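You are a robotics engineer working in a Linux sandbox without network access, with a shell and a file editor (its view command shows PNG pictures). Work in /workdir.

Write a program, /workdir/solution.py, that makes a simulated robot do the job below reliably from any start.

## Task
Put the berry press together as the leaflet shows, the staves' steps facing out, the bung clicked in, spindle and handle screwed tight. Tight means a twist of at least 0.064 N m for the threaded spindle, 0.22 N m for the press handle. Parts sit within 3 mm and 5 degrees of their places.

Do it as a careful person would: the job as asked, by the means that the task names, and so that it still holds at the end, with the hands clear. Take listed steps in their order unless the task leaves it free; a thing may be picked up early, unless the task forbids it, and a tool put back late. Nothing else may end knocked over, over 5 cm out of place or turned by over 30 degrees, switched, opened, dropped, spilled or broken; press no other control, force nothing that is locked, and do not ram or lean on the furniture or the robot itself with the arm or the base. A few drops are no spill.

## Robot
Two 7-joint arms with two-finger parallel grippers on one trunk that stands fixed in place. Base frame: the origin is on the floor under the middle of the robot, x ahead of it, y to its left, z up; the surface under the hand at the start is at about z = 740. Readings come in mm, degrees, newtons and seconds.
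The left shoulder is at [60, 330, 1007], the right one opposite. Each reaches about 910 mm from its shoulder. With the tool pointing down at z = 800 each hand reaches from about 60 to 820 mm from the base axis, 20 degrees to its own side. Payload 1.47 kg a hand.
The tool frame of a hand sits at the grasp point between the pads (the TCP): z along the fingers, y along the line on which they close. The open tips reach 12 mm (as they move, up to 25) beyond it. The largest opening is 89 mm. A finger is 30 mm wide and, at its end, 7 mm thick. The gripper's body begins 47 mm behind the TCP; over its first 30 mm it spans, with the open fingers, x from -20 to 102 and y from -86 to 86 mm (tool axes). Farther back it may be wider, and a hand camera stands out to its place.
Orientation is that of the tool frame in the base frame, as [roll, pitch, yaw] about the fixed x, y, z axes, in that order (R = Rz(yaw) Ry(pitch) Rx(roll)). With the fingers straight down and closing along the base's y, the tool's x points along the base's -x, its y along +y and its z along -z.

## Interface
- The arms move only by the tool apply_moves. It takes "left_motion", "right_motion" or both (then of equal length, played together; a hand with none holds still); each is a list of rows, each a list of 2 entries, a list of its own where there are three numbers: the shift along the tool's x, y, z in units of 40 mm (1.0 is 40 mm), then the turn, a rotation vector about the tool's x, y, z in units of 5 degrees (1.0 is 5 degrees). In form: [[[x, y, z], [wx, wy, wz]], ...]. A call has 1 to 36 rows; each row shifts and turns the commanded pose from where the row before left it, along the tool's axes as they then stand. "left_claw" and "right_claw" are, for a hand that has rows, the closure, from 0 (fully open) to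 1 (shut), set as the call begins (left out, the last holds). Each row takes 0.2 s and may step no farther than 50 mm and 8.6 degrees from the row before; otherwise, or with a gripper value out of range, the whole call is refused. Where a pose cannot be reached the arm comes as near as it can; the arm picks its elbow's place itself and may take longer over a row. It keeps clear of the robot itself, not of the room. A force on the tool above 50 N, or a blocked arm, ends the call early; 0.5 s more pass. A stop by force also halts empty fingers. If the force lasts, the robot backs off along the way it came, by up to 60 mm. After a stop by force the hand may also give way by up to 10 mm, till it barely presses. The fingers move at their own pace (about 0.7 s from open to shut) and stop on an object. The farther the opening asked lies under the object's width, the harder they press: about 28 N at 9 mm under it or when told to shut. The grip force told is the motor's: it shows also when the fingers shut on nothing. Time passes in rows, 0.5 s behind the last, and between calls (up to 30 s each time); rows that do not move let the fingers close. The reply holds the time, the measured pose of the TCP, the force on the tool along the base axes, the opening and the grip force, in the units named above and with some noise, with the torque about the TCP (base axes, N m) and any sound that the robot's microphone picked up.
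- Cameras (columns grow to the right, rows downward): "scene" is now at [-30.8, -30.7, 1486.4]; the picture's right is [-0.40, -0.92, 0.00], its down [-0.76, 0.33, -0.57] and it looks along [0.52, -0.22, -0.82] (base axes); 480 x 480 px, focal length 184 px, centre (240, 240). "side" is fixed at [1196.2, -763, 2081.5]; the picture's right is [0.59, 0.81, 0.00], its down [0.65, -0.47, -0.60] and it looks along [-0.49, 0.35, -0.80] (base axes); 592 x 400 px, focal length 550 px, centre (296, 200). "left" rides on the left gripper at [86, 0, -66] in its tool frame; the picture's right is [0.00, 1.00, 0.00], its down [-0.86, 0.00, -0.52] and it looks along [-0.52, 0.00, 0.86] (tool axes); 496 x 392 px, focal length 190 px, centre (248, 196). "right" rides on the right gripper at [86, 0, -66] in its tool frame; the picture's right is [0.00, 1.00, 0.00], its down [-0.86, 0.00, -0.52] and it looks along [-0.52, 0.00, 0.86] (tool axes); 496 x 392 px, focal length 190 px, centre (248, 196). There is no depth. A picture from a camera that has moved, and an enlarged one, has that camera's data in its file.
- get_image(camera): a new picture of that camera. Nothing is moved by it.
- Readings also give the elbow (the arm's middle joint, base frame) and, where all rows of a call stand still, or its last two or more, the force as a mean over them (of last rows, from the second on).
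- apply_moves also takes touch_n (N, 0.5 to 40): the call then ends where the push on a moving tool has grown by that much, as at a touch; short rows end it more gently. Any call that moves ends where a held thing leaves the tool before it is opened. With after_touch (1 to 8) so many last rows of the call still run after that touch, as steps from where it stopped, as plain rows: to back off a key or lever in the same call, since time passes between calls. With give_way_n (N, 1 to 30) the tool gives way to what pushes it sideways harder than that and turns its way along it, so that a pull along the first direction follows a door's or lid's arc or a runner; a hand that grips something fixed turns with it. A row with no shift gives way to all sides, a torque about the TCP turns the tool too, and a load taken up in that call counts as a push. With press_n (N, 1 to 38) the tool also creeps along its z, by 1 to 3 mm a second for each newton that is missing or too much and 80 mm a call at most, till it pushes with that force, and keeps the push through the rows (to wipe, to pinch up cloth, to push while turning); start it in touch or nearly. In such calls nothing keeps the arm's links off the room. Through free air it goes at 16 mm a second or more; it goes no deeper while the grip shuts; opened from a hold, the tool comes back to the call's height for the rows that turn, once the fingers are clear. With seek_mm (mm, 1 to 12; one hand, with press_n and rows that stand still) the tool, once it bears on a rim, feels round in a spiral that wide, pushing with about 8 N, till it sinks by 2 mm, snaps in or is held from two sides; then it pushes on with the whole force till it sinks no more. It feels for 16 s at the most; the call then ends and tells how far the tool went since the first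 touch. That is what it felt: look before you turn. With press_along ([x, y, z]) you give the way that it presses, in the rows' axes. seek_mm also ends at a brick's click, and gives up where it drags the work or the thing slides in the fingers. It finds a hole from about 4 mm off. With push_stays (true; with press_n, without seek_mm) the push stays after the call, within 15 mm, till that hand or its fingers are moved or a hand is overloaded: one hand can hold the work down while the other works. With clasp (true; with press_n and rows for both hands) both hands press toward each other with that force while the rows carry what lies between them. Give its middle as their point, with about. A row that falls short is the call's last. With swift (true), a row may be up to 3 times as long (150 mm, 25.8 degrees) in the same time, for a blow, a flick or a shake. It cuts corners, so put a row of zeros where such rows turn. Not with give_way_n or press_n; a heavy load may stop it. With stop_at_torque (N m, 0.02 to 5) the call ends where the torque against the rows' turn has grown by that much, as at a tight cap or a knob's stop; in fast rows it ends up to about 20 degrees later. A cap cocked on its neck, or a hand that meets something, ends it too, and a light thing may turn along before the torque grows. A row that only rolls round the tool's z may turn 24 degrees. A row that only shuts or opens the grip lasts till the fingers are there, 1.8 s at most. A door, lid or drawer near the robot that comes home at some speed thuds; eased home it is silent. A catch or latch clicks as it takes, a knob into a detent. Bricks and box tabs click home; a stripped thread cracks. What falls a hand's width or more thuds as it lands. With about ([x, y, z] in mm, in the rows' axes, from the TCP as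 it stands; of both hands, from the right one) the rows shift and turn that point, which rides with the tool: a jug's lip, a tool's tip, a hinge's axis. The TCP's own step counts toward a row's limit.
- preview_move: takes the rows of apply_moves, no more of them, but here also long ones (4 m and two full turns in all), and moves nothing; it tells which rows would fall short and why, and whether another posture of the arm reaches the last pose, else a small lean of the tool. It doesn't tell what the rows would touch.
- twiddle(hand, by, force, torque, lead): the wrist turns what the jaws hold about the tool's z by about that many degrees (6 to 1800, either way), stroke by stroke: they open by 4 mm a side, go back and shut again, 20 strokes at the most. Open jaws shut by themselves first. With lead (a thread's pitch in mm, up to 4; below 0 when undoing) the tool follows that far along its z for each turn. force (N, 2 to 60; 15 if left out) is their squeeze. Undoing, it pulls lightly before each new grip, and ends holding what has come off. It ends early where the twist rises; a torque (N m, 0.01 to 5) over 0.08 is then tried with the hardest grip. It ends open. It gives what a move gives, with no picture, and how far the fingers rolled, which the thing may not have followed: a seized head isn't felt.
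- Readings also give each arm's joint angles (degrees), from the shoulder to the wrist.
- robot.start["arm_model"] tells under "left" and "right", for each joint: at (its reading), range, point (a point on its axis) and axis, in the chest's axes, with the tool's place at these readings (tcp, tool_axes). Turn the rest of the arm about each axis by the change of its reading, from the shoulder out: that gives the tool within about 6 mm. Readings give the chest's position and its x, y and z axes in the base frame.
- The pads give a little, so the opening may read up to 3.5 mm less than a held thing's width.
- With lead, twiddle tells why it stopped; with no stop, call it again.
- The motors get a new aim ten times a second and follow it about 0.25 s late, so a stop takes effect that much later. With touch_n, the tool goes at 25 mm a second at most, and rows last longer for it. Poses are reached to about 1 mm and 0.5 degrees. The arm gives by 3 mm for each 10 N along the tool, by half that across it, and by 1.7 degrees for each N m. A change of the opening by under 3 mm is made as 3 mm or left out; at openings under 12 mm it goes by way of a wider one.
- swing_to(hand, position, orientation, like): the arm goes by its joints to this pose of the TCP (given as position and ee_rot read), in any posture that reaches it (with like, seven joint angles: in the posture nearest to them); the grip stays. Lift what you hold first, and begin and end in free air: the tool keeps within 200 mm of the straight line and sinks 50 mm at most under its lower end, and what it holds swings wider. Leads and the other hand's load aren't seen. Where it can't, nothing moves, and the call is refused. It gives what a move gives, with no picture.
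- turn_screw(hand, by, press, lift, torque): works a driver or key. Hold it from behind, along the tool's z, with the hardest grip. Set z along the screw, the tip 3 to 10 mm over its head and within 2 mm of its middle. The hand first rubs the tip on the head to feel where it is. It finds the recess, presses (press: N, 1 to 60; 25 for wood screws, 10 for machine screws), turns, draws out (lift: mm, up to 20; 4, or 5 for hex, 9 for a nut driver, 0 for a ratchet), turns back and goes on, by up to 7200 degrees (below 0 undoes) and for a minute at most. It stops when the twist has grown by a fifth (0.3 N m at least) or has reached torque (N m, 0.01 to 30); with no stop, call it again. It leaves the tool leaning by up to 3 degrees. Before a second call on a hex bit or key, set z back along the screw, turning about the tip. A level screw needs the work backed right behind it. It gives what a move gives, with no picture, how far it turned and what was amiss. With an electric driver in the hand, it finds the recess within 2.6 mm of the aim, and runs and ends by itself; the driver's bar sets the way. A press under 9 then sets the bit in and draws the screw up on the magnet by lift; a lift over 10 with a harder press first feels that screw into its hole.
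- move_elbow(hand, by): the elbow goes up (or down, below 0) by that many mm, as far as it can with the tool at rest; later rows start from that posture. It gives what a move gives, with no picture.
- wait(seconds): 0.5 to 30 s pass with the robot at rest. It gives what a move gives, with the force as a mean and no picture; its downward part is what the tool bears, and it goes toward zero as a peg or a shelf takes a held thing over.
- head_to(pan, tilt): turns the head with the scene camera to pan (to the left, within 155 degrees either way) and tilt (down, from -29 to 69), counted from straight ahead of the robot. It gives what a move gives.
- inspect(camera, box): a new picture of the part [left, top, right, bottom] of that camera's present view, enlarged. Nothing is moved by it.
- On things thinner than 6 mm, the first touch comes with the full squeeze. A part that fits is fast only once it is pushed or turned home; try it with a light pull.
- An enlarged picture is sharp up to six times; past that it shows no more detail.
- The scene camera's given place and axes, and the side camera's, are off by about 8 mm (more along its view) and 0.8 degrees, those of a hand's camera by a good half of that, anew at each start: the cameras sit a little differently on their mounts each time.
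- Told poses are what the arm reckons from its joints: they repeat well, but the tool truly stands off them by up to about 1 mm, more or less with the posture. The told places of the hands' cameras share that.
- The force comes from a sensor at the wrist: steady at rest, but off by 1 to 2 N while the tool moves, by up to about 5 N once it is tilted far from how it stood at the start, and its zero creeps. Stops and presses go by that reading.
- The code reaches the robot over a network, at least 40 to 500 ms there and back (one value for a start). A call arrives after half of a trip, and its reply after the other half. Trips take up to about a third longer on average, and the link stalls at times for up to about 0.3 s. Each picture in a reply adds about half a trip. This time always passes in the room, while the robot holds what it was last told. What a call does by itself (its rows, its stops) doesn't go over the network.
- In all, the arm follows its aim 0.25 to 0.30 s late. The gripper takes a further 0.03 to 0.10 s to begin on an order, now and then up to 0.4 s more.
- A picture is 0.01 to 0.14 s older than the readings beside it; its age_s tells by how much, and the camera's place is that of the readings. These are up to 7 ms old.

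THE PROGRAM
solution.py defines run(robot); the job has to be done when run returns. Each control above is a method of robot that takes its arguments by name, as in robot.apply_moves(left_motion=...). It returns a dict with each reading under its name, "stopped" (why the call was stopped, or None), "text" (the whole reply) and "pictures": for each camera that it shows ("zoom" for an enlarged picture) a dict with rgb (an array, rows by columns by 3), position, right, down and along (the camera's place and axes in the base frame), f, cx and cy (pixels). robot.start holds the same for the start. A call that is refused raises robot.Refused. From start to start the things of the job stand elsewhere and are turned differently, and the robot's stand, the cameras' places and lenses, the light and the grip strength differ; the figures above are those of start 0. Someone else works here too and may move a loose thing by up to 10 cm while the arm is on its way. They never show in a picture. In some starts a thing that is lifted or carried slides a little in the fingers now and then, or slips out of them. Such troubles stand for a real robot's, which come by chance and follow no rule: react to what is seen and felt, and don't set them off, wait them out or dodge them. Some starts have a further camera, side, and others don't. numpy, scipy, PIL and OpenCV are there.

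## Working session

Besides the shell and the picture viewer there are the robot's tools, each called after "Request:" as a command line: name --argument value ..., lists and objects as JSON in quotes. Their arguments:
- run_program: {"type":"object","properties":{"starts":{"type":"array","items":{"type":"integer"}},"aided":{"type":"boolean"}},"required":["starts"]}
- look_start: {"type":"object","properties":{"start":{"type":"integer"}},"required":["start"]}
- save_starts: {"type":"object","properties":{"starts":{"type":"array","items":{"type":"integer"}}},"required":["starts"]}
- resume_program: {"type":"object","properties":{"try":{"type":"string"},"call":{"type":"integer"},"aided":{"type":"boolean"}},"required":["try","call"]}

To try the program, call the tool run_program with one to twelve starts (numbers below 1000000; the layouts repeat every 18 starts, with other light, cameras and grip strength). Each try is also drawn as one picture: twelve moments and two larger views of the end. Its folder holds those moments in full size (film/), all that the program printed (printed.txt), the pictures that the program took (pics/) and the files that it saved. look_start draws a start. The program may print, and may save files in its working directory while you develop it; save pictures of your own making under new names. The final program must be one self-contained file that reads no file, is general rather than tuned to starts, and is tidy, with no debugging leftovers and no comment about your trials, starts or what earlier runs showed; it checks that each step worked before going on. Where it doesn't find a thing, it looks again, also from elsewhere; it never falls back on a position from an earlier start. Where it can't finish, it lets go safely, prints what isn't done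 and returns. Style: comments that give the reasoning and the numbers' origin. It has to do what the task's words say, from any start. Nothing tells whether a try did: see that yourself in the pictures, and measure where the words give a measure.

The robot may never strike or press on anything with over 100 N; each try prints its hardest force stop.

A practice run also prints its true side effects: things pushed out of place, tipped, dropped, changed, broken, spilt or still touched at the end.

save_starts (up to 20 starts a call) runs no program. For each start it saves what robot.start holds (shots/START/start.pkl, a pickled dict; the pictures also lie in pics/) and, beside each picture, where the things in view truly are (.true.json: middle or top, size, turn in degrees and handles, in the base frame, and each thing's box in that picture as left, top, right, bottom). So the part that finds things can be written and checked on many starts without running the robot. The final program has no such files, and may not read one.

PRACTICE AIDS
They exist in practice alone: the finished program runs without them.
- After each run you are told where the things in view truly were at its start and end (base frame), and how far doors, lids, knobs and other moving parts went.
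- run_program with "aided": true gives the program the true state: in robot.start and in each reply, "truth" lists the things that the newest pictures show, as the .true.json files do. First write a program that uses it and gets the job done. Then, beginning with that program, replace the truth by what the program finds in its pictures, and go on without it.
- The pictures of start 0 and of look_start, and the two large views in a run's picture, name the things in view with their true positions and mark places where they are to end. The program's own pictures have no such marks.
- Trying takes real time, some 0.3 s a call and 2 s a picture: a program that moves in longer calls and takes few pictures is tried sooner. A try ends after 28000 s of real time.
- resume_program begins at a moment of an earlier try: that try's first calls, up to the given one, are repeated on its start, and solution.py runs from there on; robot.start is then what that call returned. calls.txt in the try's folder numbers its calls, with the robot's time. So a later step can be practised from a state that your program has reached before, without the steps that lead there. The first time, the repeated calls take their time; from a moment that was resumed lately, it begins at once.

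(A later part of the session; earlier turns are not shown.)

```bash
cd /workdir; ls; ls runs | tail -20; wc -l src/*.py; cat final.sh
```

```text
base.pkl
build.sh
core.py
dev
final.sh
lib0.py
m.png
m2.png
m_base.py
m_base2.py
m_left.py
m_left2.py
m_parts.py
main0.py
meas.py
mont.py
pics
pr.sh
rack.pkl
reach.py
runs
shots
solution.py
src
start0
039_start235
040_start239
041_start238
042_start237
043_start235
044_start235
045_start239
046_start239
047_start240
047_start241
047_start242
047_start243
047_start244
047_start245
047_start246
047_start247
047_start248
047_start249
047_start250
047_start251
   192 src/a_geometry.py
   317 src/b_parts.py
   270 src/c_arm.py
   553 src/d_vision.py
   242 src/e_plan.py
   874 src/f_job.py
  2448 total
#!/bin/bash
# the deliverable: the sources without their trace lines
cd /workdir; python3 - <<'P'
import glob,re,ast
s=''.join(l for f in sorted(glob.glob('src/*.py')) for l in open(f) if not l.rstrip().endswith('# DEV'))
s=re.sub(r'\n{4,}','\n\n\n',s)
s=re.sub(r'([^\n])\n\n(# -{20,})',r'\1\n\n\n\2',s)
ast.parse(s); open('solution.py','w').write(s)
for i,l in enumerate(s.split('\n'),1):
    if len(l)>100: print('long',i,len(l),l.strip()[:60])
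t=ast.parse(s)
loads={n.id for n in ast.walk(t) if isinstance(n,ast.Name) and isinstance(n.ctx,ast.Load)}|{n.attr for n in ast.walk(t) if isinstance(n,ast.Attribute) and isinstance(n.ctx,ast.Load)}
for f in ast.walk(t):
    if isinstance(f,ast.FunctionDef):
        ld={n.id for n in ast.walk(f) if isinstance(n,ast.Name) and isinstance(n.ctx,ast.Load)}
        for v in {n.id for n in ast.walk(f) if isinstance(n,ast.Name) and isinstance(n.ctx,ast.Store)}|{a.arg for a in f.args.args}:
            if v not in ld and v not in('_','self'): print('unused',f.name,v)
        if f.name not in loads and not f.name.startswith('__') and f.name!='run': print('never called',f.name)
for n in ast.walk(t):
    if isinstance(n,ast.Attribute) and isinstance(n.ctx,ast.Store) and n.attr not in loads: print('attr unused',n.attr)
for n in t.body:
    if isinstance(n,ast.Assign):
        for v in ast.walk(n):
            if isinstance(v,ast.Name) and isinstance(v.ctx,ast.Store) and v.id not in loads: print('const unused',v.id)
print(len(s.split('\n')),'lines', [w for w in ('trace(','truth','DEV','open(') if w in s])
P
```

```bash
cd /workdir; grep -n "" runs/047_start251/log.txt | sed -n '1,2000p' | cut -c1-190 | tail -150
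```

```text
331:Setback in fitting the upper block: the block has slipped out of the fingers.
332:    [160] find block [0.0, 0.81] [397.3  282.2  754.85] [0.48 0.88 0.  ] [-0.88  0.48  0.  ]
333:    [160] pick block [397.3  282.2  754.85] left grip 15 cost 3.04 10.85 [348.51 272.07 777.57] yaw [-48.36  26.2    0.  ] 66.43
334:    [160] swung [-30.2, -31.9, -5.1, 126.6, -2.6, 85.2, -84.4] None
335:    [161] sight 0.75 [ 0.51 -0.77  0.  ] 0.5
336:    [161] lookalike block [0.71]
337:    [161] gripped 68.0 [-0.7  0.6 -0.1] [0.63 0.36]
338:    [161] lifted block [ 0.1  0.4 -0.3] [-0.6  1.  -0.4] None
339:    [161] deliver [348.42 272.65 777.33] 10.85 [-17.35  30.05   0.  ] 221.45
340:    [162] held 0.76 [ 0.39 -1.84  0.31] [-0.    3.47  0.  ] [0.53, 0.15, 0.14, 0.76, 0.75]
341:Setback in fitting the upper block: the block has shifted in the fingers.
342:    [162] deliver [336.71 286.15 767.67] 23.42 [-51.83   0.02   0.  ] 99.2
343:    [163] held 0.88 [ 0.   -0.59 -0.74] [-0. -0.  0.] [0.88, 0.86, 0.61, 0.7, 0.77]
344:    [163] set down 2.37 [-0.6  0.2  0.2]
345:    [163] pick block [338.   266.   754.85] left grip 15 cost 2.41 10.61 [288.51 239.93 777.57] yaw [-55.  -0.  -0.] 98.86
346:    [164] sight 0.71 [ 0.41 -0.48  0.  ] 0.34
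347:    [164] lookalike block [0.75]
348:    [164] gripped 68.0 [-0.4  0.7  0.1] [0.61 0.26]
349:    [164] lifted block [-0.5  0.  -0.9] [-0.9  0.7 -0.8] None
350:    [164] deliver [288.9  240.17 777.98] 10.61 [17.53 30.29  0.  ] 171.16
351:    [165] held 0.81 [ 0.4  -1.58  0.26] [ 0.    3.82 -0.  ] [0.65, 0.57, 0.16, 0.81, 0.72]
352:Setback in fitting the upper block: the block has shifted in the fingers.
353:    [165] deliver [268.68 227.49 767.72] 23.37 [ 44.36 -25.54   0.  ] 265.93
354:    [166] held 0.79 [-0.27  0.26 -3.06] [-0.   -3.77 -0.  ] [0.69, 0.67, 0.47, 0.79, 0.78]
355:    [166] set down 3.71 [-0.2  0.4  0.2]
356:    [166] pick block [278.   246.   754.85] right grip 15 cost 2.05 10.81 [287.49 252.07 777.57] yaw [ 47.63 -27.5    0.  ] 170.41
357:    [166] swung [-30.1, -32.0, -5.2, 126.8, -2.7, 85.1, -84.3] None
358:    [167] sight 0.8 [3.09 0.83 0.  ] 0.38
359:    [167] lookalike block [0.8]
360:    [167] gripped 68.0 [ 1.   1.5 -2.1] [0.39 0.18]
361:    [167] lifted block [-0.2  0.1 -0.5] [ 0.8  1.6 -2.6] None
362:    [167] deliver [287.51 252.33 777.85] 10.81 [-17.47 -30.44  -0.  ] 261.24
363:    [167] no preview False right [-61.4, -28.2, 129.1, 137.3, -5.9, -29.8, 29.4] [287.51 252.33 912.85] [-17.47 -30.44  -0.  ] 261.24 ['right hand would fall short: row 19, 20, 21, 23, 2
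364:    [167] lost 0.0 [ 269.4  230.6 1030.9] 5.9, -253.8, 1290.9]
365:right joints allow a turn about the tool's z of: [230.0, -260.0]
366:chest position: [0.2, 0.0, 1007.0]
367:chest axes: [[1.0, 0.0, 0.0], [0.0, 1.0, 0.0], [0.0, 0.0, 1.0]]
368:heard: thud
369:stopped in row 4 (right hand): the held thing left the tool; the commanded pose is now the measured one
370:Setback in fitting the upper block: the block has slipped out of the fingers.
371:    [182] no preview False left [1.1, -33.7, 15.7, 141.1, 9.2, 71.8, -8.6] [148.42 297.34 962.86] [-20.79 -56.28  -0.  ] 180.0 ['left hand would fall short: row 6, 7, 8, 9, 10 (row 6: jo
372:    [182] swung [-30.2, -31.9, -5.0, 126.7, -2.6, 85.1, -84.5] None
373:    [182] no preview True left [-30.2, -31.9, -5.0, 126.7, -2.6, 85.1, -84.5] [148.42 297.34 962.86] [-20.79 -56.28  -0.  ] 180.0 ["left hand would fall short: row 14, 15, 16 (row 14: th
374:    [184] lookalike block [0.37]
375:    [184] fallen [279.88 248.79 740.  ] -0.28 [189.5  282.85 758.07] [0.15 0.04 0.99] -2.18
376:    [184] lookalike block [0.5]
377:    [184] fallen [279.88  56.79 740.  ] 0.12 [245.91 -33.68 774.73] [ 0.16 -0.96  0.24] -4.21
378:    [184] lookalike block [0.53]
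379:    [184] fallen [471.88 248.79 740.  ] 0.38 [532.05 177.55 804.76] [-1.    0.   -0.07] -0.75
380:    [184] lookalike block [0.5]
381:    [184] fallen [471.88  56.79 740.  ] 0.37 [510.49  16.31 808.12] [-0.98  0.17  0.1 ] 2.86
382:    [184] find block [0.26, 0.23, -0.28, 0.12, 0.38, 0.37] [532.05 177.55 805.51] [-1.    0.   -0.07] [ 0.06 -0.52 -0.85]
383:    [184] pick block [532.05 177.55 805.51] left grip 49 cost 7.39 23.49 [637.9  286.   786.82] yaw [-31.13  -3.6   -0.  ] 196.04
384:    [185] sight 0.26 [ 0.61 -5.74  0.  ] 2.23
385:    [185] lookalike block [0.27]
386:Setback in fitting the upper block: the block is not where it was.
387:    [185] swung [-30.1, -31.9, -5.0, 126.6, -2.8, 85.4, -84.3] None
388:    [200] no preview False left [0.8, -33.7, 16.1, 141.0, 9.2, 71.8, -8.8] [148.42 297.34 962.86] [-20.79 -56.28  -0.  ] 180.0 ['left hand would fall short: row 6, 7, 8, 9, 10 (row 6: jo
389:    [200] swung [-30.1, -32.1, -5.1, 126.8, -2.7, 85.2, -84.4] None
390:    [200] no preview True left [-30.1, -32.1, -5.1, 126.8, -2.7, 85.2, -84.4] [148.42 297.34 962.86] [-20.79 -56.28  -0.  ] 180.0 ["left hand would fall short: row 14, 15, 16 (row 14: th
391:    [202] lookalike block [0.39]
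392:    [202] fallen [279.88 248.79 740.  ] -0.18 [192.24 180.14 760.25] [-0.91 -0.01  0.4 ] -3.76
393:    [202] lookalike block [0.6]
394:    [202] fallen [279.88  56.79 740.  ] 0.24 [203.25 108.06 766.76] [ 0.58 -0.03  0.82] 3.49
395:    [202] lookalike block [0.48]
396:    [202] fallen [471.88 248.79 740.  ] 0.33 [483.78 189.77 812.41] [0.11 0.92 0.37] 4.05
397:    [202] lookalike block [0.54]
398:    [202] fallen [471.88  56.79 740.  ] 0.39 [513.15  39.48 783.32] [ 0.99 -0.04  0.12] -2.65
399:    [202] find block [0.33, 0.3, -0.18, 0.24, 0.33, 0.39] [513.15  39.48 785.97] [ 0.99 -0.04  0.12] [0.03 1.   0.04]
400:    [202] pick block [513.15  39.48 785.97] left grip 22 cost 2.75 23.82 [ 258.05 -274.09  762.07] yaw [ 2.18 -6.92  0.  ] 210.72
401:    [203] sight 0.39 [12.96  3.02  1.16] 5.68
402:    [203] lookalike block [0.39]
403:Setback in fitting the upper block: the block is not where it was.
404:    [215] swung [-30.2, -31.8, -5.0, 126.5, -2.6, 85.4, -84.3] None
405:    [218] no preview False left [-22.6, -39.7, 33.9, 140.0, 21.5, 75.7, -21.0] [148.42 297.34 962.86] [-20.79 -56.28  -0.  ] 180.0 ['left hand would fall short: row 6, 7, 8, 9, 10 (row 6
406:    [218] no preview True left [-24.8, -32.6, -9.0, 126.8, -4.8, 85.3, -82.0] [148.42 297.34 962.86] [-20.79 -56.28  -0.  ] 180.0 ["left hand would fall short: row 14, 15, 16 (row 14: th
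407:    [220] lookalike block [0.17]
408:    [220] fallen [279.88 248.79 740.  ] -0.27 [232.61 255.06 775.08] [ 0.03 -1.    0.07] -2.98
409:    [220] lookalike block [0.6]
410:    [220] fallen [279.88  56.79 740.  ] 0.04 [206.26  94.36 781.43] [-0.88 -0.    0.47] 2.25
411:    [220] lookalike block [0.52]
412:    [220] fallen [471.88 248.79 740.  ] 0.37 [458.   165.79 785.65] [-0.01 -0.05  1.  ] -0.86
413:    [220] lookalike block [0.46]
414:    [220] fallen [471.88  56.79 740.  ] 0.31 [509.44  64.4  788.82] [-0.18  0.03  0.98] 1.45
415:    [220] find block [0.14, 0.14, -0.27, 0.04, 0.37, 0.31] [458.   165.79 786.51] [-0.01 -0.05  1.  ] [0.11 0.99 0.05]
416:    [220] pick block [458.   165.79 786.51] right grip 0 cost 0.16 0.37 direct yaw [ 2.96 -0.55  0.  ] 212.67
417:    [220] swung [-30.3, -32.0, -5.1, 126.8, -2.6, 85.2, -84.3] None
418:    [221] sight 0.28 [-1.94 -2.97  0.  ] 3.06
419:Setback in fitting the upper block: the block is not where it was.
420:    [236] no preview False left [-6.5, -34.8, 21.8, 140.7, 13.0, 72.7, -12.3] [148.42 297.34 962.86] [-20.79 -56.28  -0.  ] 180.0 ['left hand would fall short: row 6, 7, 8, 9, 10 (row 6:
421:    [236] no preview True left [-8.1, -34.8, -20.4, 126.4, -11.7, 86.6, -74.5] [148.42 297.34 962.86] [-20.79 -56.28  -0.  ] 180.0 ["left hand would fall short: row 14, 15, 16 (row 14: t
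422:    [238] lookalike block [0.39]
423:    [238] fallen [279.88 248.79 740.  ] -0.11 [187.77 282.83 757.18] [0.07 0.03 1.  ] -1.75
424:    [238] lookalike block [0.48]
425:    [238] fallen [279.88  56.79 740.  ] 0.13 [247.03 -39.29 776.46] [ 0.32 -0.83  0.45] -2.6
426:    [238] lookalike block [0.52]
427:    [238] fallen [471.88 248.79 740.  ] 0.37 [532.02 167.58 803.65] [1.   0.   0.07] 0.4
428:    [238] lookalike block [0.5]
429:    [238] fallen [471.88  56.79 740.  ] 0.38 [510.14  16.07 808.69] [-0.98  0.18  0.1 ] 3.42
430:    [238] find block [0.22, 0.24, -0.11, 0.13, 0.37, 0.38] [510.14  16.07 808.69] [-0.98  0.18  0.1 ] [ 0.02 -0.39  0.92]
431:    [238] pick block [510.14  16.07 808.69] right grip 16 cost 5.1 11.21 [578.   -78.54 782.32] yaw [  4.64 -51.98   0.  ] 117.89
432:    [238] swung [-30.3, -32.0, -4.9, 126.7, -2.8, 85.1, -84.0] None
433:    [239] sight 0.24 [ 0.37 -2.66  0.  ] 4.6
434:    [239] lookalike block [0.23]
435:Setback in fitting the upper block: the block is not where it was.
436:    [251] swung [-30.2, -32.0, -5.1, 126.8, -2.7, 85.1, -84.2] None
437:    [254] no preview False left [0.3, -33.4, 16.4, 140.8, 9.5, 71.9, -9.1] [148.42 297.34 962.86] [-20.79 -56.28  -0.  ] 180.0 ['left hand would fall short: row 6, 7, 8, 9, 10 (row 6: jo
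438:    [254] swung [-30.1, -32.0, -5.0, 126.8, -2.9, 85.2, -84.1] None
439:    [254] no preview True left [-30.1, -32.0, -5.0, 126.8, -2.9, 85.2, -84.1] [148.42 297.34 962.86] [-20.79 -56.28  -0.  ] 180.0 ["left hand would fall short: row 14, 15, 16 (row 14: th
440:    [256] lookalike block [0.38]
441:    [256] fallen [279.88 248.79 740.  ] -0.18 [184.53 178.78 753.48] [ 1.   -0.01 -0.06] -2.66
442:    [256] lookalike block [0.36]
443:    [256] fallen [279.88  56.79 740.  ] 0.25 [361.23  68.76 798.52] [-0.82  0.5   0.28] 0.08
444:    [256] lookalike block [0.46]
445:    [256] fallen [471.88 248.79 740.  ] 0.31 [483.43 189.64 811.87] [0.1  0.92 0.37] 3.52
446:    [256] lookalike block [0.48]
447:    [256] fallen [471.88  56.79 740.  ] 0.33 [504.51 -15.3  783.16] [-0.99  0.14  0.03] -0.54
448:    [256] find block [0.54, 0.28, -0.18, 0.25, 0.31, 0.33] [205.16 107.37 756.9 ] [0. 0. 1.] [0.02 1.   0.  ]
449:    [256] pick block [205.16 107.37 756.9 ] right grip 0 cost 0.09 0.37 direct yaw [-0.  0.  0.] 197.16
450:    [256] swung [-30.4, -31.8, -5.0, 126.5, -2.5, 85.3, -84.5] None
451:    [257] sight 0.47 [-15.74   9.78   0.  ] 0.9
452:Setback in fitting the upper block: the block lies otherwise than it seemed.
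453:    [257] pick block [189.43 117.16 756.9 ] right grip 0 cost 0.08 0.37 direct yaw [-0.  0.  0.] 195.84
454:    [258] sight 0.44 [-1.87 -0.45  0.  ] 0.17
455:    [258] gripped 1.7 [-8.7 -0.7 14.9] [9.43 0.31]
456:Setback in fitting the upper block: the fingers did not get the block.
457:    [270] swung [-30.3, -32.1, -5.1, 126.8, -2.5, 85.0, -84.6] None
458:    [273] no preview False left [-3.3, -34.2, 19.3, 140.9, 11.3, 72.2, -10.9] [148.42 297.34 962.86] [-20.79 -56.28  -0.  ] 180.0 ['left hand would fall short: row 6, 7, 8, 9, 10 (row 6:
459:    [273] no preview True left [-5.1, -35.1, -22.4, 126.0, -12.8, 87.4, -73.3] [148.42 297.34 962.86] [-20.79 -56.28  -0.  ] 180.0 ["left hand would fall short: row 14, 15, 16 (row 14: t
460:    [275] lookalike block [0.35]
461:    [275] fallen [279.88 248.79 740.  ] -0.25 [192.05 281.02 760.07] [-0.92  0.    0.38] -0.47
462:    [275] lookalike block [0.33]
463:    [275] fallen [279.88  56.79 740.  ] -0.06 [237.4   93.94 777.12] [-0.88 -0.01  0.47] -1.47
464:    [275] lookalike block [0.42]
465:    [275] fallen [471.88 248.79 740.  ] 0.27 [453.05 154.85 805.57] [-0.99  0.1  -0.08] 1.37
466:    [275] lookalike block [0.63]
467:    [275] fallen [471.88  56.79 740.  ] 0.48 [455.89 129.65 809.65] [-0.99  0.11  0.01] 4.78
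468:    [275] find block [0.17, 0.09, -0.25, -0.06, 0.27, 0.48] [455.89 129.65 809.65] [-0.99  0.11  0.01] [-0.04 -0.42  0.91]
469:    [275] pick block [455.89 129.65 809.65] left grip 16 cost 5.62 10.84 [345.73 279.39 782.32] yaw [ 10.14 -57.27   0.  ] 189.04
470:    [276] sight 0.52 [ -6.23 -28.32   0.54] 4.69
471:    [276] lookalike block [0.52]
472:Setback in fitting the upper block: the block lies otherwise than it seemed.
473:    [276] pick block [449.66 101.28 809.54] left grip 16 cost 6.8 10.78 [250.27  12.61 782.32] yaw [ 12.97 -60.11   0.  ] 191.23
474:    [277] sight 0.59 [-0.87  1.7   1.87] 6.33
475:    [277] lookalike block [0.59]
476:    [277] gripped 0.0 [ 0.4  0.8 -0.3] [0.41 0.46]
477:Setback in fitting the upper block: the fingers did not get the block.
478:Giving up: fitting the upper block did not succeed. Not done: the upper block, the washer, the handle.
479:    [277] swung [-30.2, -31.9, -5.0, 126.8, -2.9, 85.1, -84.0] None
480:cpu 608.16630067
```

```bash
cd /workdir; grep -n "" runs/047_start251/log.txt | sed -n '280,332p' | cut -c1-190; cat src/e_plan.py
```

```text
280:    [114] press 0.82 [ 456.18 -199.86  740.  ] 0.03
281:    [115] above hoop 0.84 [ 0.42  0.5  -0.67] [ 0.01  0.02 -0.44]
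282:    [115] ===== the lower block 1475.2
283:    [115] pick block [276.78 163.79 756.9 ] right grip 5 cost 2.25 3.02 direct yaw [-0. -0. -0.] 230.47
284:    [116] sight 0.88 [0.09 1.26 0.  ] 0.18
285:    [116] gripped 30.0 [-0.2  1.6 -2. ] [0.68 0.32]
286:    [116] lifted block [-0.5  0.2 -1.2] [-0.7  1.8 -3.2] None
287:    [116] lost 0.0 [277.1 165.4 927.5] 7.0, -168.9, 1255.1]
288:right joints allow a turn about the tool's z of: [220.0, -120.0]
289:chest position: [0.2, 0.0, 1007.0]
290:chest axes: [[1.0, 0.0, 0.0], [0.0, 1.0, 0.0], [0.0, 0.0, 1.0]]
291:heard: thud
292:stopped in row 3 (right hand): the held thing left the tool; the commanded pose is now the measured one
293:Setback in fitting the lower block: the block has slipped out of the fingers.
294:    [128] find block [0.0, 0.89] [405.1  202.05 754.85] [0.43 0.91 0.  ] [-0.91  0.43  0.  ]
295:    [128] makeshift block [  4.64  34.19 405.1  202.05 770.38  -0.     0.    -1.  ]
296:    [129] sight 0.77 [ 0.1 -0.6  0. ] 0.34
297:    [129] lookalike block [0.77]
298:    [129] gripped 34.0 [-0.1  0.2  0.3] [0.34 0.51]
299:    [129] lifted block [-0.5  0.  -0.4] [-0.6  0.2 -0.1] None
300:    [129] set down -0.46 [-0.7  0.5  1.2]
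301:Setback in fitting the lower block: the block had to be moved into the open.
302:    [141] find block [0.0, 0.75] [318.89 267.44 754.85] [0.43 0.9  0.  ] [-0.9   0.43  0.  ]
303:    [141] pick block [469.37 277.93 756.9 ] left grip 0 cost 0.05 14.23 [258.    26.   780.02] yaw [-0.  0.  0.] 189.49
304:    [142] sight 0.76 [-0.84 -0.06  0.  ] 0.14
305:    [142] gripped 30.0 [-0.6  0.6  0.3] [0.78 0.22]
306:    [142] lifted block [ 0.1 -0.2 -0.9] [-0.5  0.4 -0.6] None
307:    [142] deliver [258.61  25.6  780.3 ] 14.23 [0.  0.2 0. ] 146.79
308:    [143] held 0.78 [-0.15 -2.56 -2.28] [-0.    0.08  0.  ] [0.43, 0.14, 0.12, 0.39, 0.78]
309:    [143] set down 2.17 [-0.1  0.5 -0.4]
310:    [143] pick block [258.   26.  756.9] right grip 5 cost 2.15 3.02 direct yaw [-0.  0.  0.] 209.08
311:    [144] sight 0.88 [-0.83  0.31  0.  ] 0.09
312:    [144] gripped 30.0 [ 0.1  2.4 -1.4] [0.91 0.13]
313:    [144] lifted block [-0.7 -0.6 -1.7] [-0.6  1.8 -3.1] None
314:    [144] deliver seat 2.78 [-0.1  0.   0. ] 161.79
315:    [145] held 0.78 [-0.   -0.05  0.03] [ 0.  0. -0.] [0.78, 0.4, 0.26, 0.77, 0.74]
316:    [146] press 0.87 [ 456.41 -200.23  740.  ] -0.11
317:    [146] insert [0. 0.] -2.53 [-1.2  1.5 -1.4] [-0.71  0.21]
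318:    [147] seated block 0.8 -0.96 1.43 [ 0.9  -0.38 -0.01]
319:    [147] ===== the upper block 1714.2
320:    [147] pick block [318.89 267.44 754.85] left grip 15 cost 2.53 10.87 [308.51 252.07 777.57] yaw [-49.53  23.92   0.  ] 73.54
321:    [148] sight 0.72 [-0.36 -1.64  0.  ] 0.32
322:    [148] lookalike block [0.72]
323:    [148] gripped 68.0 [-0.6  0.9 -0.1] [0.3  0.49]
324:    [148] lifted block [-0.2 -0.3 -0.2] [-0.8  0.6 -0.3] None
325:    [148] lost 19.1 [328.1 285.6 901.6] , 1284.0]
326:left joints allow a turn about the tool's z of: [20.0, -320.0]
327:chest position: [0.2, 0.0, 1007.0]
328:chest axes: [[1.0, 0.0001, -0.0001], [-0.0001, 1.0, 0.0], [0.0001, 0.0, 1.0]]
329:heard: thud
330:stopped in row 3 (left hand): the held thing left the tool; the commanded pose is now the measured one
331:Setback in fitting the upper block: the block has slipped out of the fingers.
332:    [160] find block [0.0, 0.81] [397.3  282.2  754.85] [0.48 0.88 0.  ] [-0.88  0.48  0.  ]

# ------------------------------------------------------------------------------ planning

# Hands and loads travel this far over the table: above the spindle in its holder (118 mm),
# the tallest loose thing, wherever someone may have put it.
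CRUISE = 135.0
# Room kept around each of gripper_boxes. The fingers get little because there is little:
# a pad passes the neighbouring staves by 1.8 mm.
MARGINS = np.array([0.5, 0.5, 1, 0, 0, 1, 8, 8, 8, 12])
WRIST_RADIUS = 85.0
# Costs are in rough units of risk: 3 for a grip that leans by 15 degrees, 2 for a tight spot.
RELAY_COST = 8.0

# How a part is screwed on. The fingertips hold it `hold` mm over its underside, where it is
# `width` wide. `torque` is well over what the task calls tight and well under what strips the
# thread. Its underside ends at the height `home` in the base, its top `top` mm above that.
Thread = namedtuple('Thread', 'hold width pitch torque home top')


class Seat:
    """A part's place in the press."""

    def __init__(self, name, kind, pose, entry, push=6.0, lean=8.0, drop=0.0, thread=None):
        """`pose` is where the hand lets go, in the base's frame. `entry` is how far above that
        the part meets the rim that guides it, `push` the force to get it down from there,
        `lean` how far the hand may lean, and `drop` how far the part sinks once let go."""
        self.name, self.kind, self.pose, self.thread = name, kind, pose, thread
        self.entry, self.push, self.lean, self.drop = entry, push, lean, drop


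class Stance:
    """Where a hand is when it holds a part in one place, and how hard that is."""

    def __init__(self, arm, grip, tool, rise, cost, seat=None):
        self.arm, self.grip, self.tool, self.cost, self.seat = arm, grip, tool, cost, seat
        self.hover = raised(tool, rise)
        self.part_pose = tool @ inverse(grip.tool)


def box_distances(boxes, *coordinates):
    """From each box (low corner, high corner) to the nearest of the points; 500 at the most."""
    squares = sum(np.maximum(np.maximum(low - values, values - high), 0) ** 2
                  for (low, high), values in zip(np.float32(boxes).T[..., None], coordinates))
    return np.sqrt(squares.min(1, initial=500 ** 2))


def makeshift_grips(part):
    """Grips with level jaws, wherever the part, as it lies now, goes between the pads."""
    skin, grips = part.skin(), []
    x, y = np.linalg.eigh(np.cov(skin[:, :2].T))[1][:, 1]       # the way that it is longest
    yaws = np.degrees(np.arctan2(y, x)) + np.arange(0, 360, 15)
    for yaw, tilt in product(yaws, (0, 20, -20, 40, -40)):
        frame = tool_pose(part.middle, yaw, tilt)
        points = carry(inverse(frame), skin)
        for x, depth in product(range(-50, 51, 10), (7, 11, 16, 24)):
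            between = points[abs(points[:, 0] - x) < PAD]
            tip = between[:, 2].min(initial=np.inf) + depth
            held = between[between[:, 2] < tip]
            low, high = held[:, 1].min(initial=0), held[:, 1].max(initial=0)
            # Both pads have to touch it 3 mm inside their edges, or it would squirt out.
            inside = held[(abs(held[:, 0] - x) < PAD - 3) & (held[:, 2] < tip - 3)]
            near, far = (inside[abs(inside[:, 1] - y) < 0.8][:, ::2] for y in (low, high))
            if not len(near) or not len(far) or not 4 < high - low < 82:
                continue
            skew = cKDTree(near).query(far)[0].min() / (high - low)
            if skew < 0.5:          # the pads' friction
                lever = np.linalg.norm(near.mean(0))
                grips.append(Grip(carry(frame, (x, (low + high) / 2, tip)), yaw, high - low, 2.5,
                                  tilt, cost=10 * skew + lever / 8 + abs(tilt) / 10 + 40 / depth))
    return turned(inverse(part.pose), grips)


class Planner:
    """Finds grips, places and ways for one part among the other things."""

    def __init__(self, things, area, part=None):
        self.things, self.part, self.area = things, part, area
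        others = [thing for thing in things if thing is not part]
        nothing = [np.zeros((0, 3))]
        self.points = np.vstack(nothing + [thing.skin() for thing in others])
        self.columns = np.ascontiguousarray(self.points.T, np.float32)  # far faster to work on
        self.underfoot = np.vstack(nothing + [thing.skin() for thing in others
                                              if thing.kind is not LEAFLET])

    def spare(self, arm, tool, opening, load=None):
        """The room that the hand has beyond its margins; below 0 it would touch something.
        `load` holds the points of what it carries, in the tool frame."""
        boxes, into = gripper_boxes(opening), inverse(tool).astype(np.float32)
        x, y, z = into[:3, :3] @ self.columns + into[:3, 3:]
        wrist = carry(into, arm.wrist(tool) + arm.shoulder)
        room = box_distances([(wrist, wrist)], x, y, z)[0] - WRIST_RADIUS
        if load is not None:
            room = min(room, box_distances([(load.min(0), load.max(0))], x, y, z)[0],
                       carry(tool, load)[:, 2].min() - TABLE)
        near = (abs(x - 30) < 120) & (abs(y) < 115)
        distances = box_distances(boxes, x[near], abs(y[near]), z[near])
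        up = tool[2, :3] * (1, -np.sign(tool[2, 1]), 1)
        heights = tool[2, 3] + (boxes * up).min(1).sum(1) - TABLE
        # The table's height is known well, so coming near it is no cause for worry.
        # Fingertips may seem to dip into it by 3 mm, as they get there by touch.
        heights[0] += 3
        heights = np.where(heights < MARGINS, heights, heights + 20)
        return min(room, (np.minimum(distances, heights) - MARGINS).min())

    def rise(self, pose):
        """How far the part has to be lifted from there to travel freely."""
        skin = carry(pose, self.part.kind.shape.skin)
        near = np.linalg.norm(self.underfoot[:, :2] - skin.mean(0)[:2], axis=1)
        top = self.underfoot[near < self.part.kind.radius + 50, 2].max(initial=0)
        return max(max(top + 20, TABLE + CRUISE) - skin[:, 2].min(), 30)

    def stance(self, arm, grip, pose, rise, seat=None, turns=None):
        """The best stance with that grip on the part at `pose`, or None. The grip is tried
        in the given `turns` about the part's axis, else in those that make no difference."""
        threaded = seat and seat.thread
        options = []
        for symmetry in ANY_TURN if threaded else turns or self.part.kind.symmetries:
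            tool = pose @ symmetry @ grip.tool
            if -tool[2, 2] < np.cos(np.radians(seat.lean if seat else 62)):
                continue
            if abs(tool[2, 1]) > 0.7 or arm.failed_at(tool):
                continue
            # Starting a thread takes more than half a turn of the wrist in one go.
            yaw = arm.split(tool)[1]
            if threaded and yaw < 240:
                continue
            cost = arm.strain(tool) + arm.strain(raised(tool, rise)) + abs(yaw - 180) / 200
            if cost < np.inf:       # jaws are best kept level
                options.append((cost + grip.cost + 20 * tool[2, 1] ** 2, tool))
        best = None
        for cost, tool in sorted(options, key=lambda option: option[0]):
            if best and cost >= best.cost:
                break
            spare = min(self.spare(arm, raised(tool, up), grip.loose) for up in (0, 30))
            cost += 12 / (2 + np.clip(spare, 0, 10)) - 1
            if spare > 0 and (not best or cost < best.cost):
                best = Stance(arm, grip, tool, rise, cost, seat)
        return best

    def stances(self, holds, pose, seat=None):
        """For each (arm, grip) that can hold the part at `pose`, its best stance."""
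        rise = self.rise(pose)
        found = {hold: self.stance(*hold, pose, rise, seat) for hold in holds}
        return {hold: stance for hold, stance in found.items() if stance}

    def makeshift_stance(self, arms):
        """The best stance in which to take the part anyhow, or None."""
        rise, best = self.rise(self.part.pose), None
        with_part = Planner(self.things, self.area)     # which the open hand must clear too
        for grip in sorted(makeshift_grips(self.part), key=lambda grip: grip.cost):
            if best and grip.cost > best.cost:
                break
            found = [with_part.stance(arm, grip, self.part.pose, rise, turns=[STILL])
                     for arm in arms]
            best = min(filter(None, found + [best]), key=lambda s: s.cost, default=None)
        return best

    def free_spots(self, goal):
        """Bare places on the table, the roomiest and nearest to the way to `goal` first."""
        (x0, y0), (x1, y1) = self.area
        border = max(self.part.kind.radius, 50)
        spots = np.mgrid[x0 + border:x1 - border:20, y0 + border:y1 - border:20].reshape(2, -1).T
        room = cKDTree(self.points[:, :2]).query(spots)[0] - self.part.kind.radius
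        detour = sum(np.linalg.norm(spots - end[:2, 3], axis=1) for end in (self.part.pose, goal))
        chosen = []
        for k in np.argsort(detour - 6 * room.clip(max=70)):
            if room[k] > 0 and all(np.linalg.norm(spots[k] - spot) > 55 for spot in chosen):
                chosen.append(spots[k])
        return chosen[:30]

    def relays(self, holds, onward, goal, rests, thorough=False):
        """For each of `holds`, the best stance in which to set the part down so that one of
        the holds in `onward` can take it on. Both map holds to what they cost besides."""
        best, floor = {}, min(onward.values(), default=0)
        takers = sorted(onward, key=onward.get)
        for rank, spot in enumerate(self.free_spots(goal)):
            for rest in rests:
                span = 360 / self.part.kind.fold if rest is STILL else 360
                for yaw in np.arange(0, span, 30):
                    pose = shift(*spot, TABLE) @ turn(z=yaw) @ rest
                    rise = self.rise(pose)
                    taker = next(filter(None, (self.stance(*hold, pose, rise)
                                               for hold in takers)), None)
                    if not taker:
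                        continue
                    extra = taker.cost + onward[taker.arm, taker.grip] + rank / 10
                    found = self.stances(holds, pose)
                    for hold, stance in found.items():
                        stance.cost += extra + RELAY_COST
                        if hold not in best or stance.cost < best[hold].cost:
                            best[hold] = stance
            # The longer the search has gone on, the less choosy it is.
            cheapest = min((stance.cost for stance in best.values()), default=np.inf)
            if cheapest < RELAY_COST + floor + rank / 2 + 2 and not thorough:
                break
        return best

    def route(self, holds, all_holds, seat, goal):
        """The best first leg toward the seat, whose pose is `goal`: one of `holds` (mapped to
        their costs), in the stance where it lets go. Up to two stops on the table are tried.
        Only the right hand works at the press."""
        def total(stance):
            return stance.cost + holds[stance.arm, stance.grip]

        def costs(stances):
            return {hold: stance.cost for hold, stance in stances.items()}

        def at_seat(some):
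            return self.stances([hold for hold in some if hold[0].side == 'right'], goal, seat)

        rests = self.part.kind.rests
        legs = list(at_seat(holds).values())
        if min(map(total, legs), default=np.inf) > RELAY_COST + 3:
            last = costs(at_seat(all_holds))
            legs += self.relays(holds, last, goal, rests[:1]).values()
            if not legs:
                before_last = costs(self.relays(all_holds, last, goal, rests[:1], thorough=True))
                legs += self.relays(holds, before_last, goal, rests).values()
        return min(legs, key=total, default=None)

    def way(self, arm, goal):
        """The stops of a trip to `goal`: up, across and down, as low as is safe."""
        load = carry(arm.load.local, arm.load.kind.shape.skin) if arm.load else None

        def within_reach(pose):
            inward = shift(*-15 * turn(z=arm.azimuth(pose))[:3, 0])
            for _ in range(15):
                if np.linalg.norm(arm.wrist(pose)) > LONGEST_STRETCH:
                    pose = inward @ pose
            return pose

        ends = arm.tool, goal
        wanted = min(15, *(self.spare(arm, end, arm.opening, load) - 1 for end in ends))
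        ways = []
        for extra in (0, 30, 60, 100, 150, 200):
            top = max(end[2, 3] for end in ends) + extra
            stops = [within_reach(raised(end, top - end[2, 3])) for end in ends] + [goal]
            spare = min(self.spare(arm, pose, arm.opening, load) for pose in arm.track(stops, 25))
            if spare >= wanted:
                return stops
            ways.append((spare, stops))
        return max(ways, key=lambda way: way[0])[1]
```

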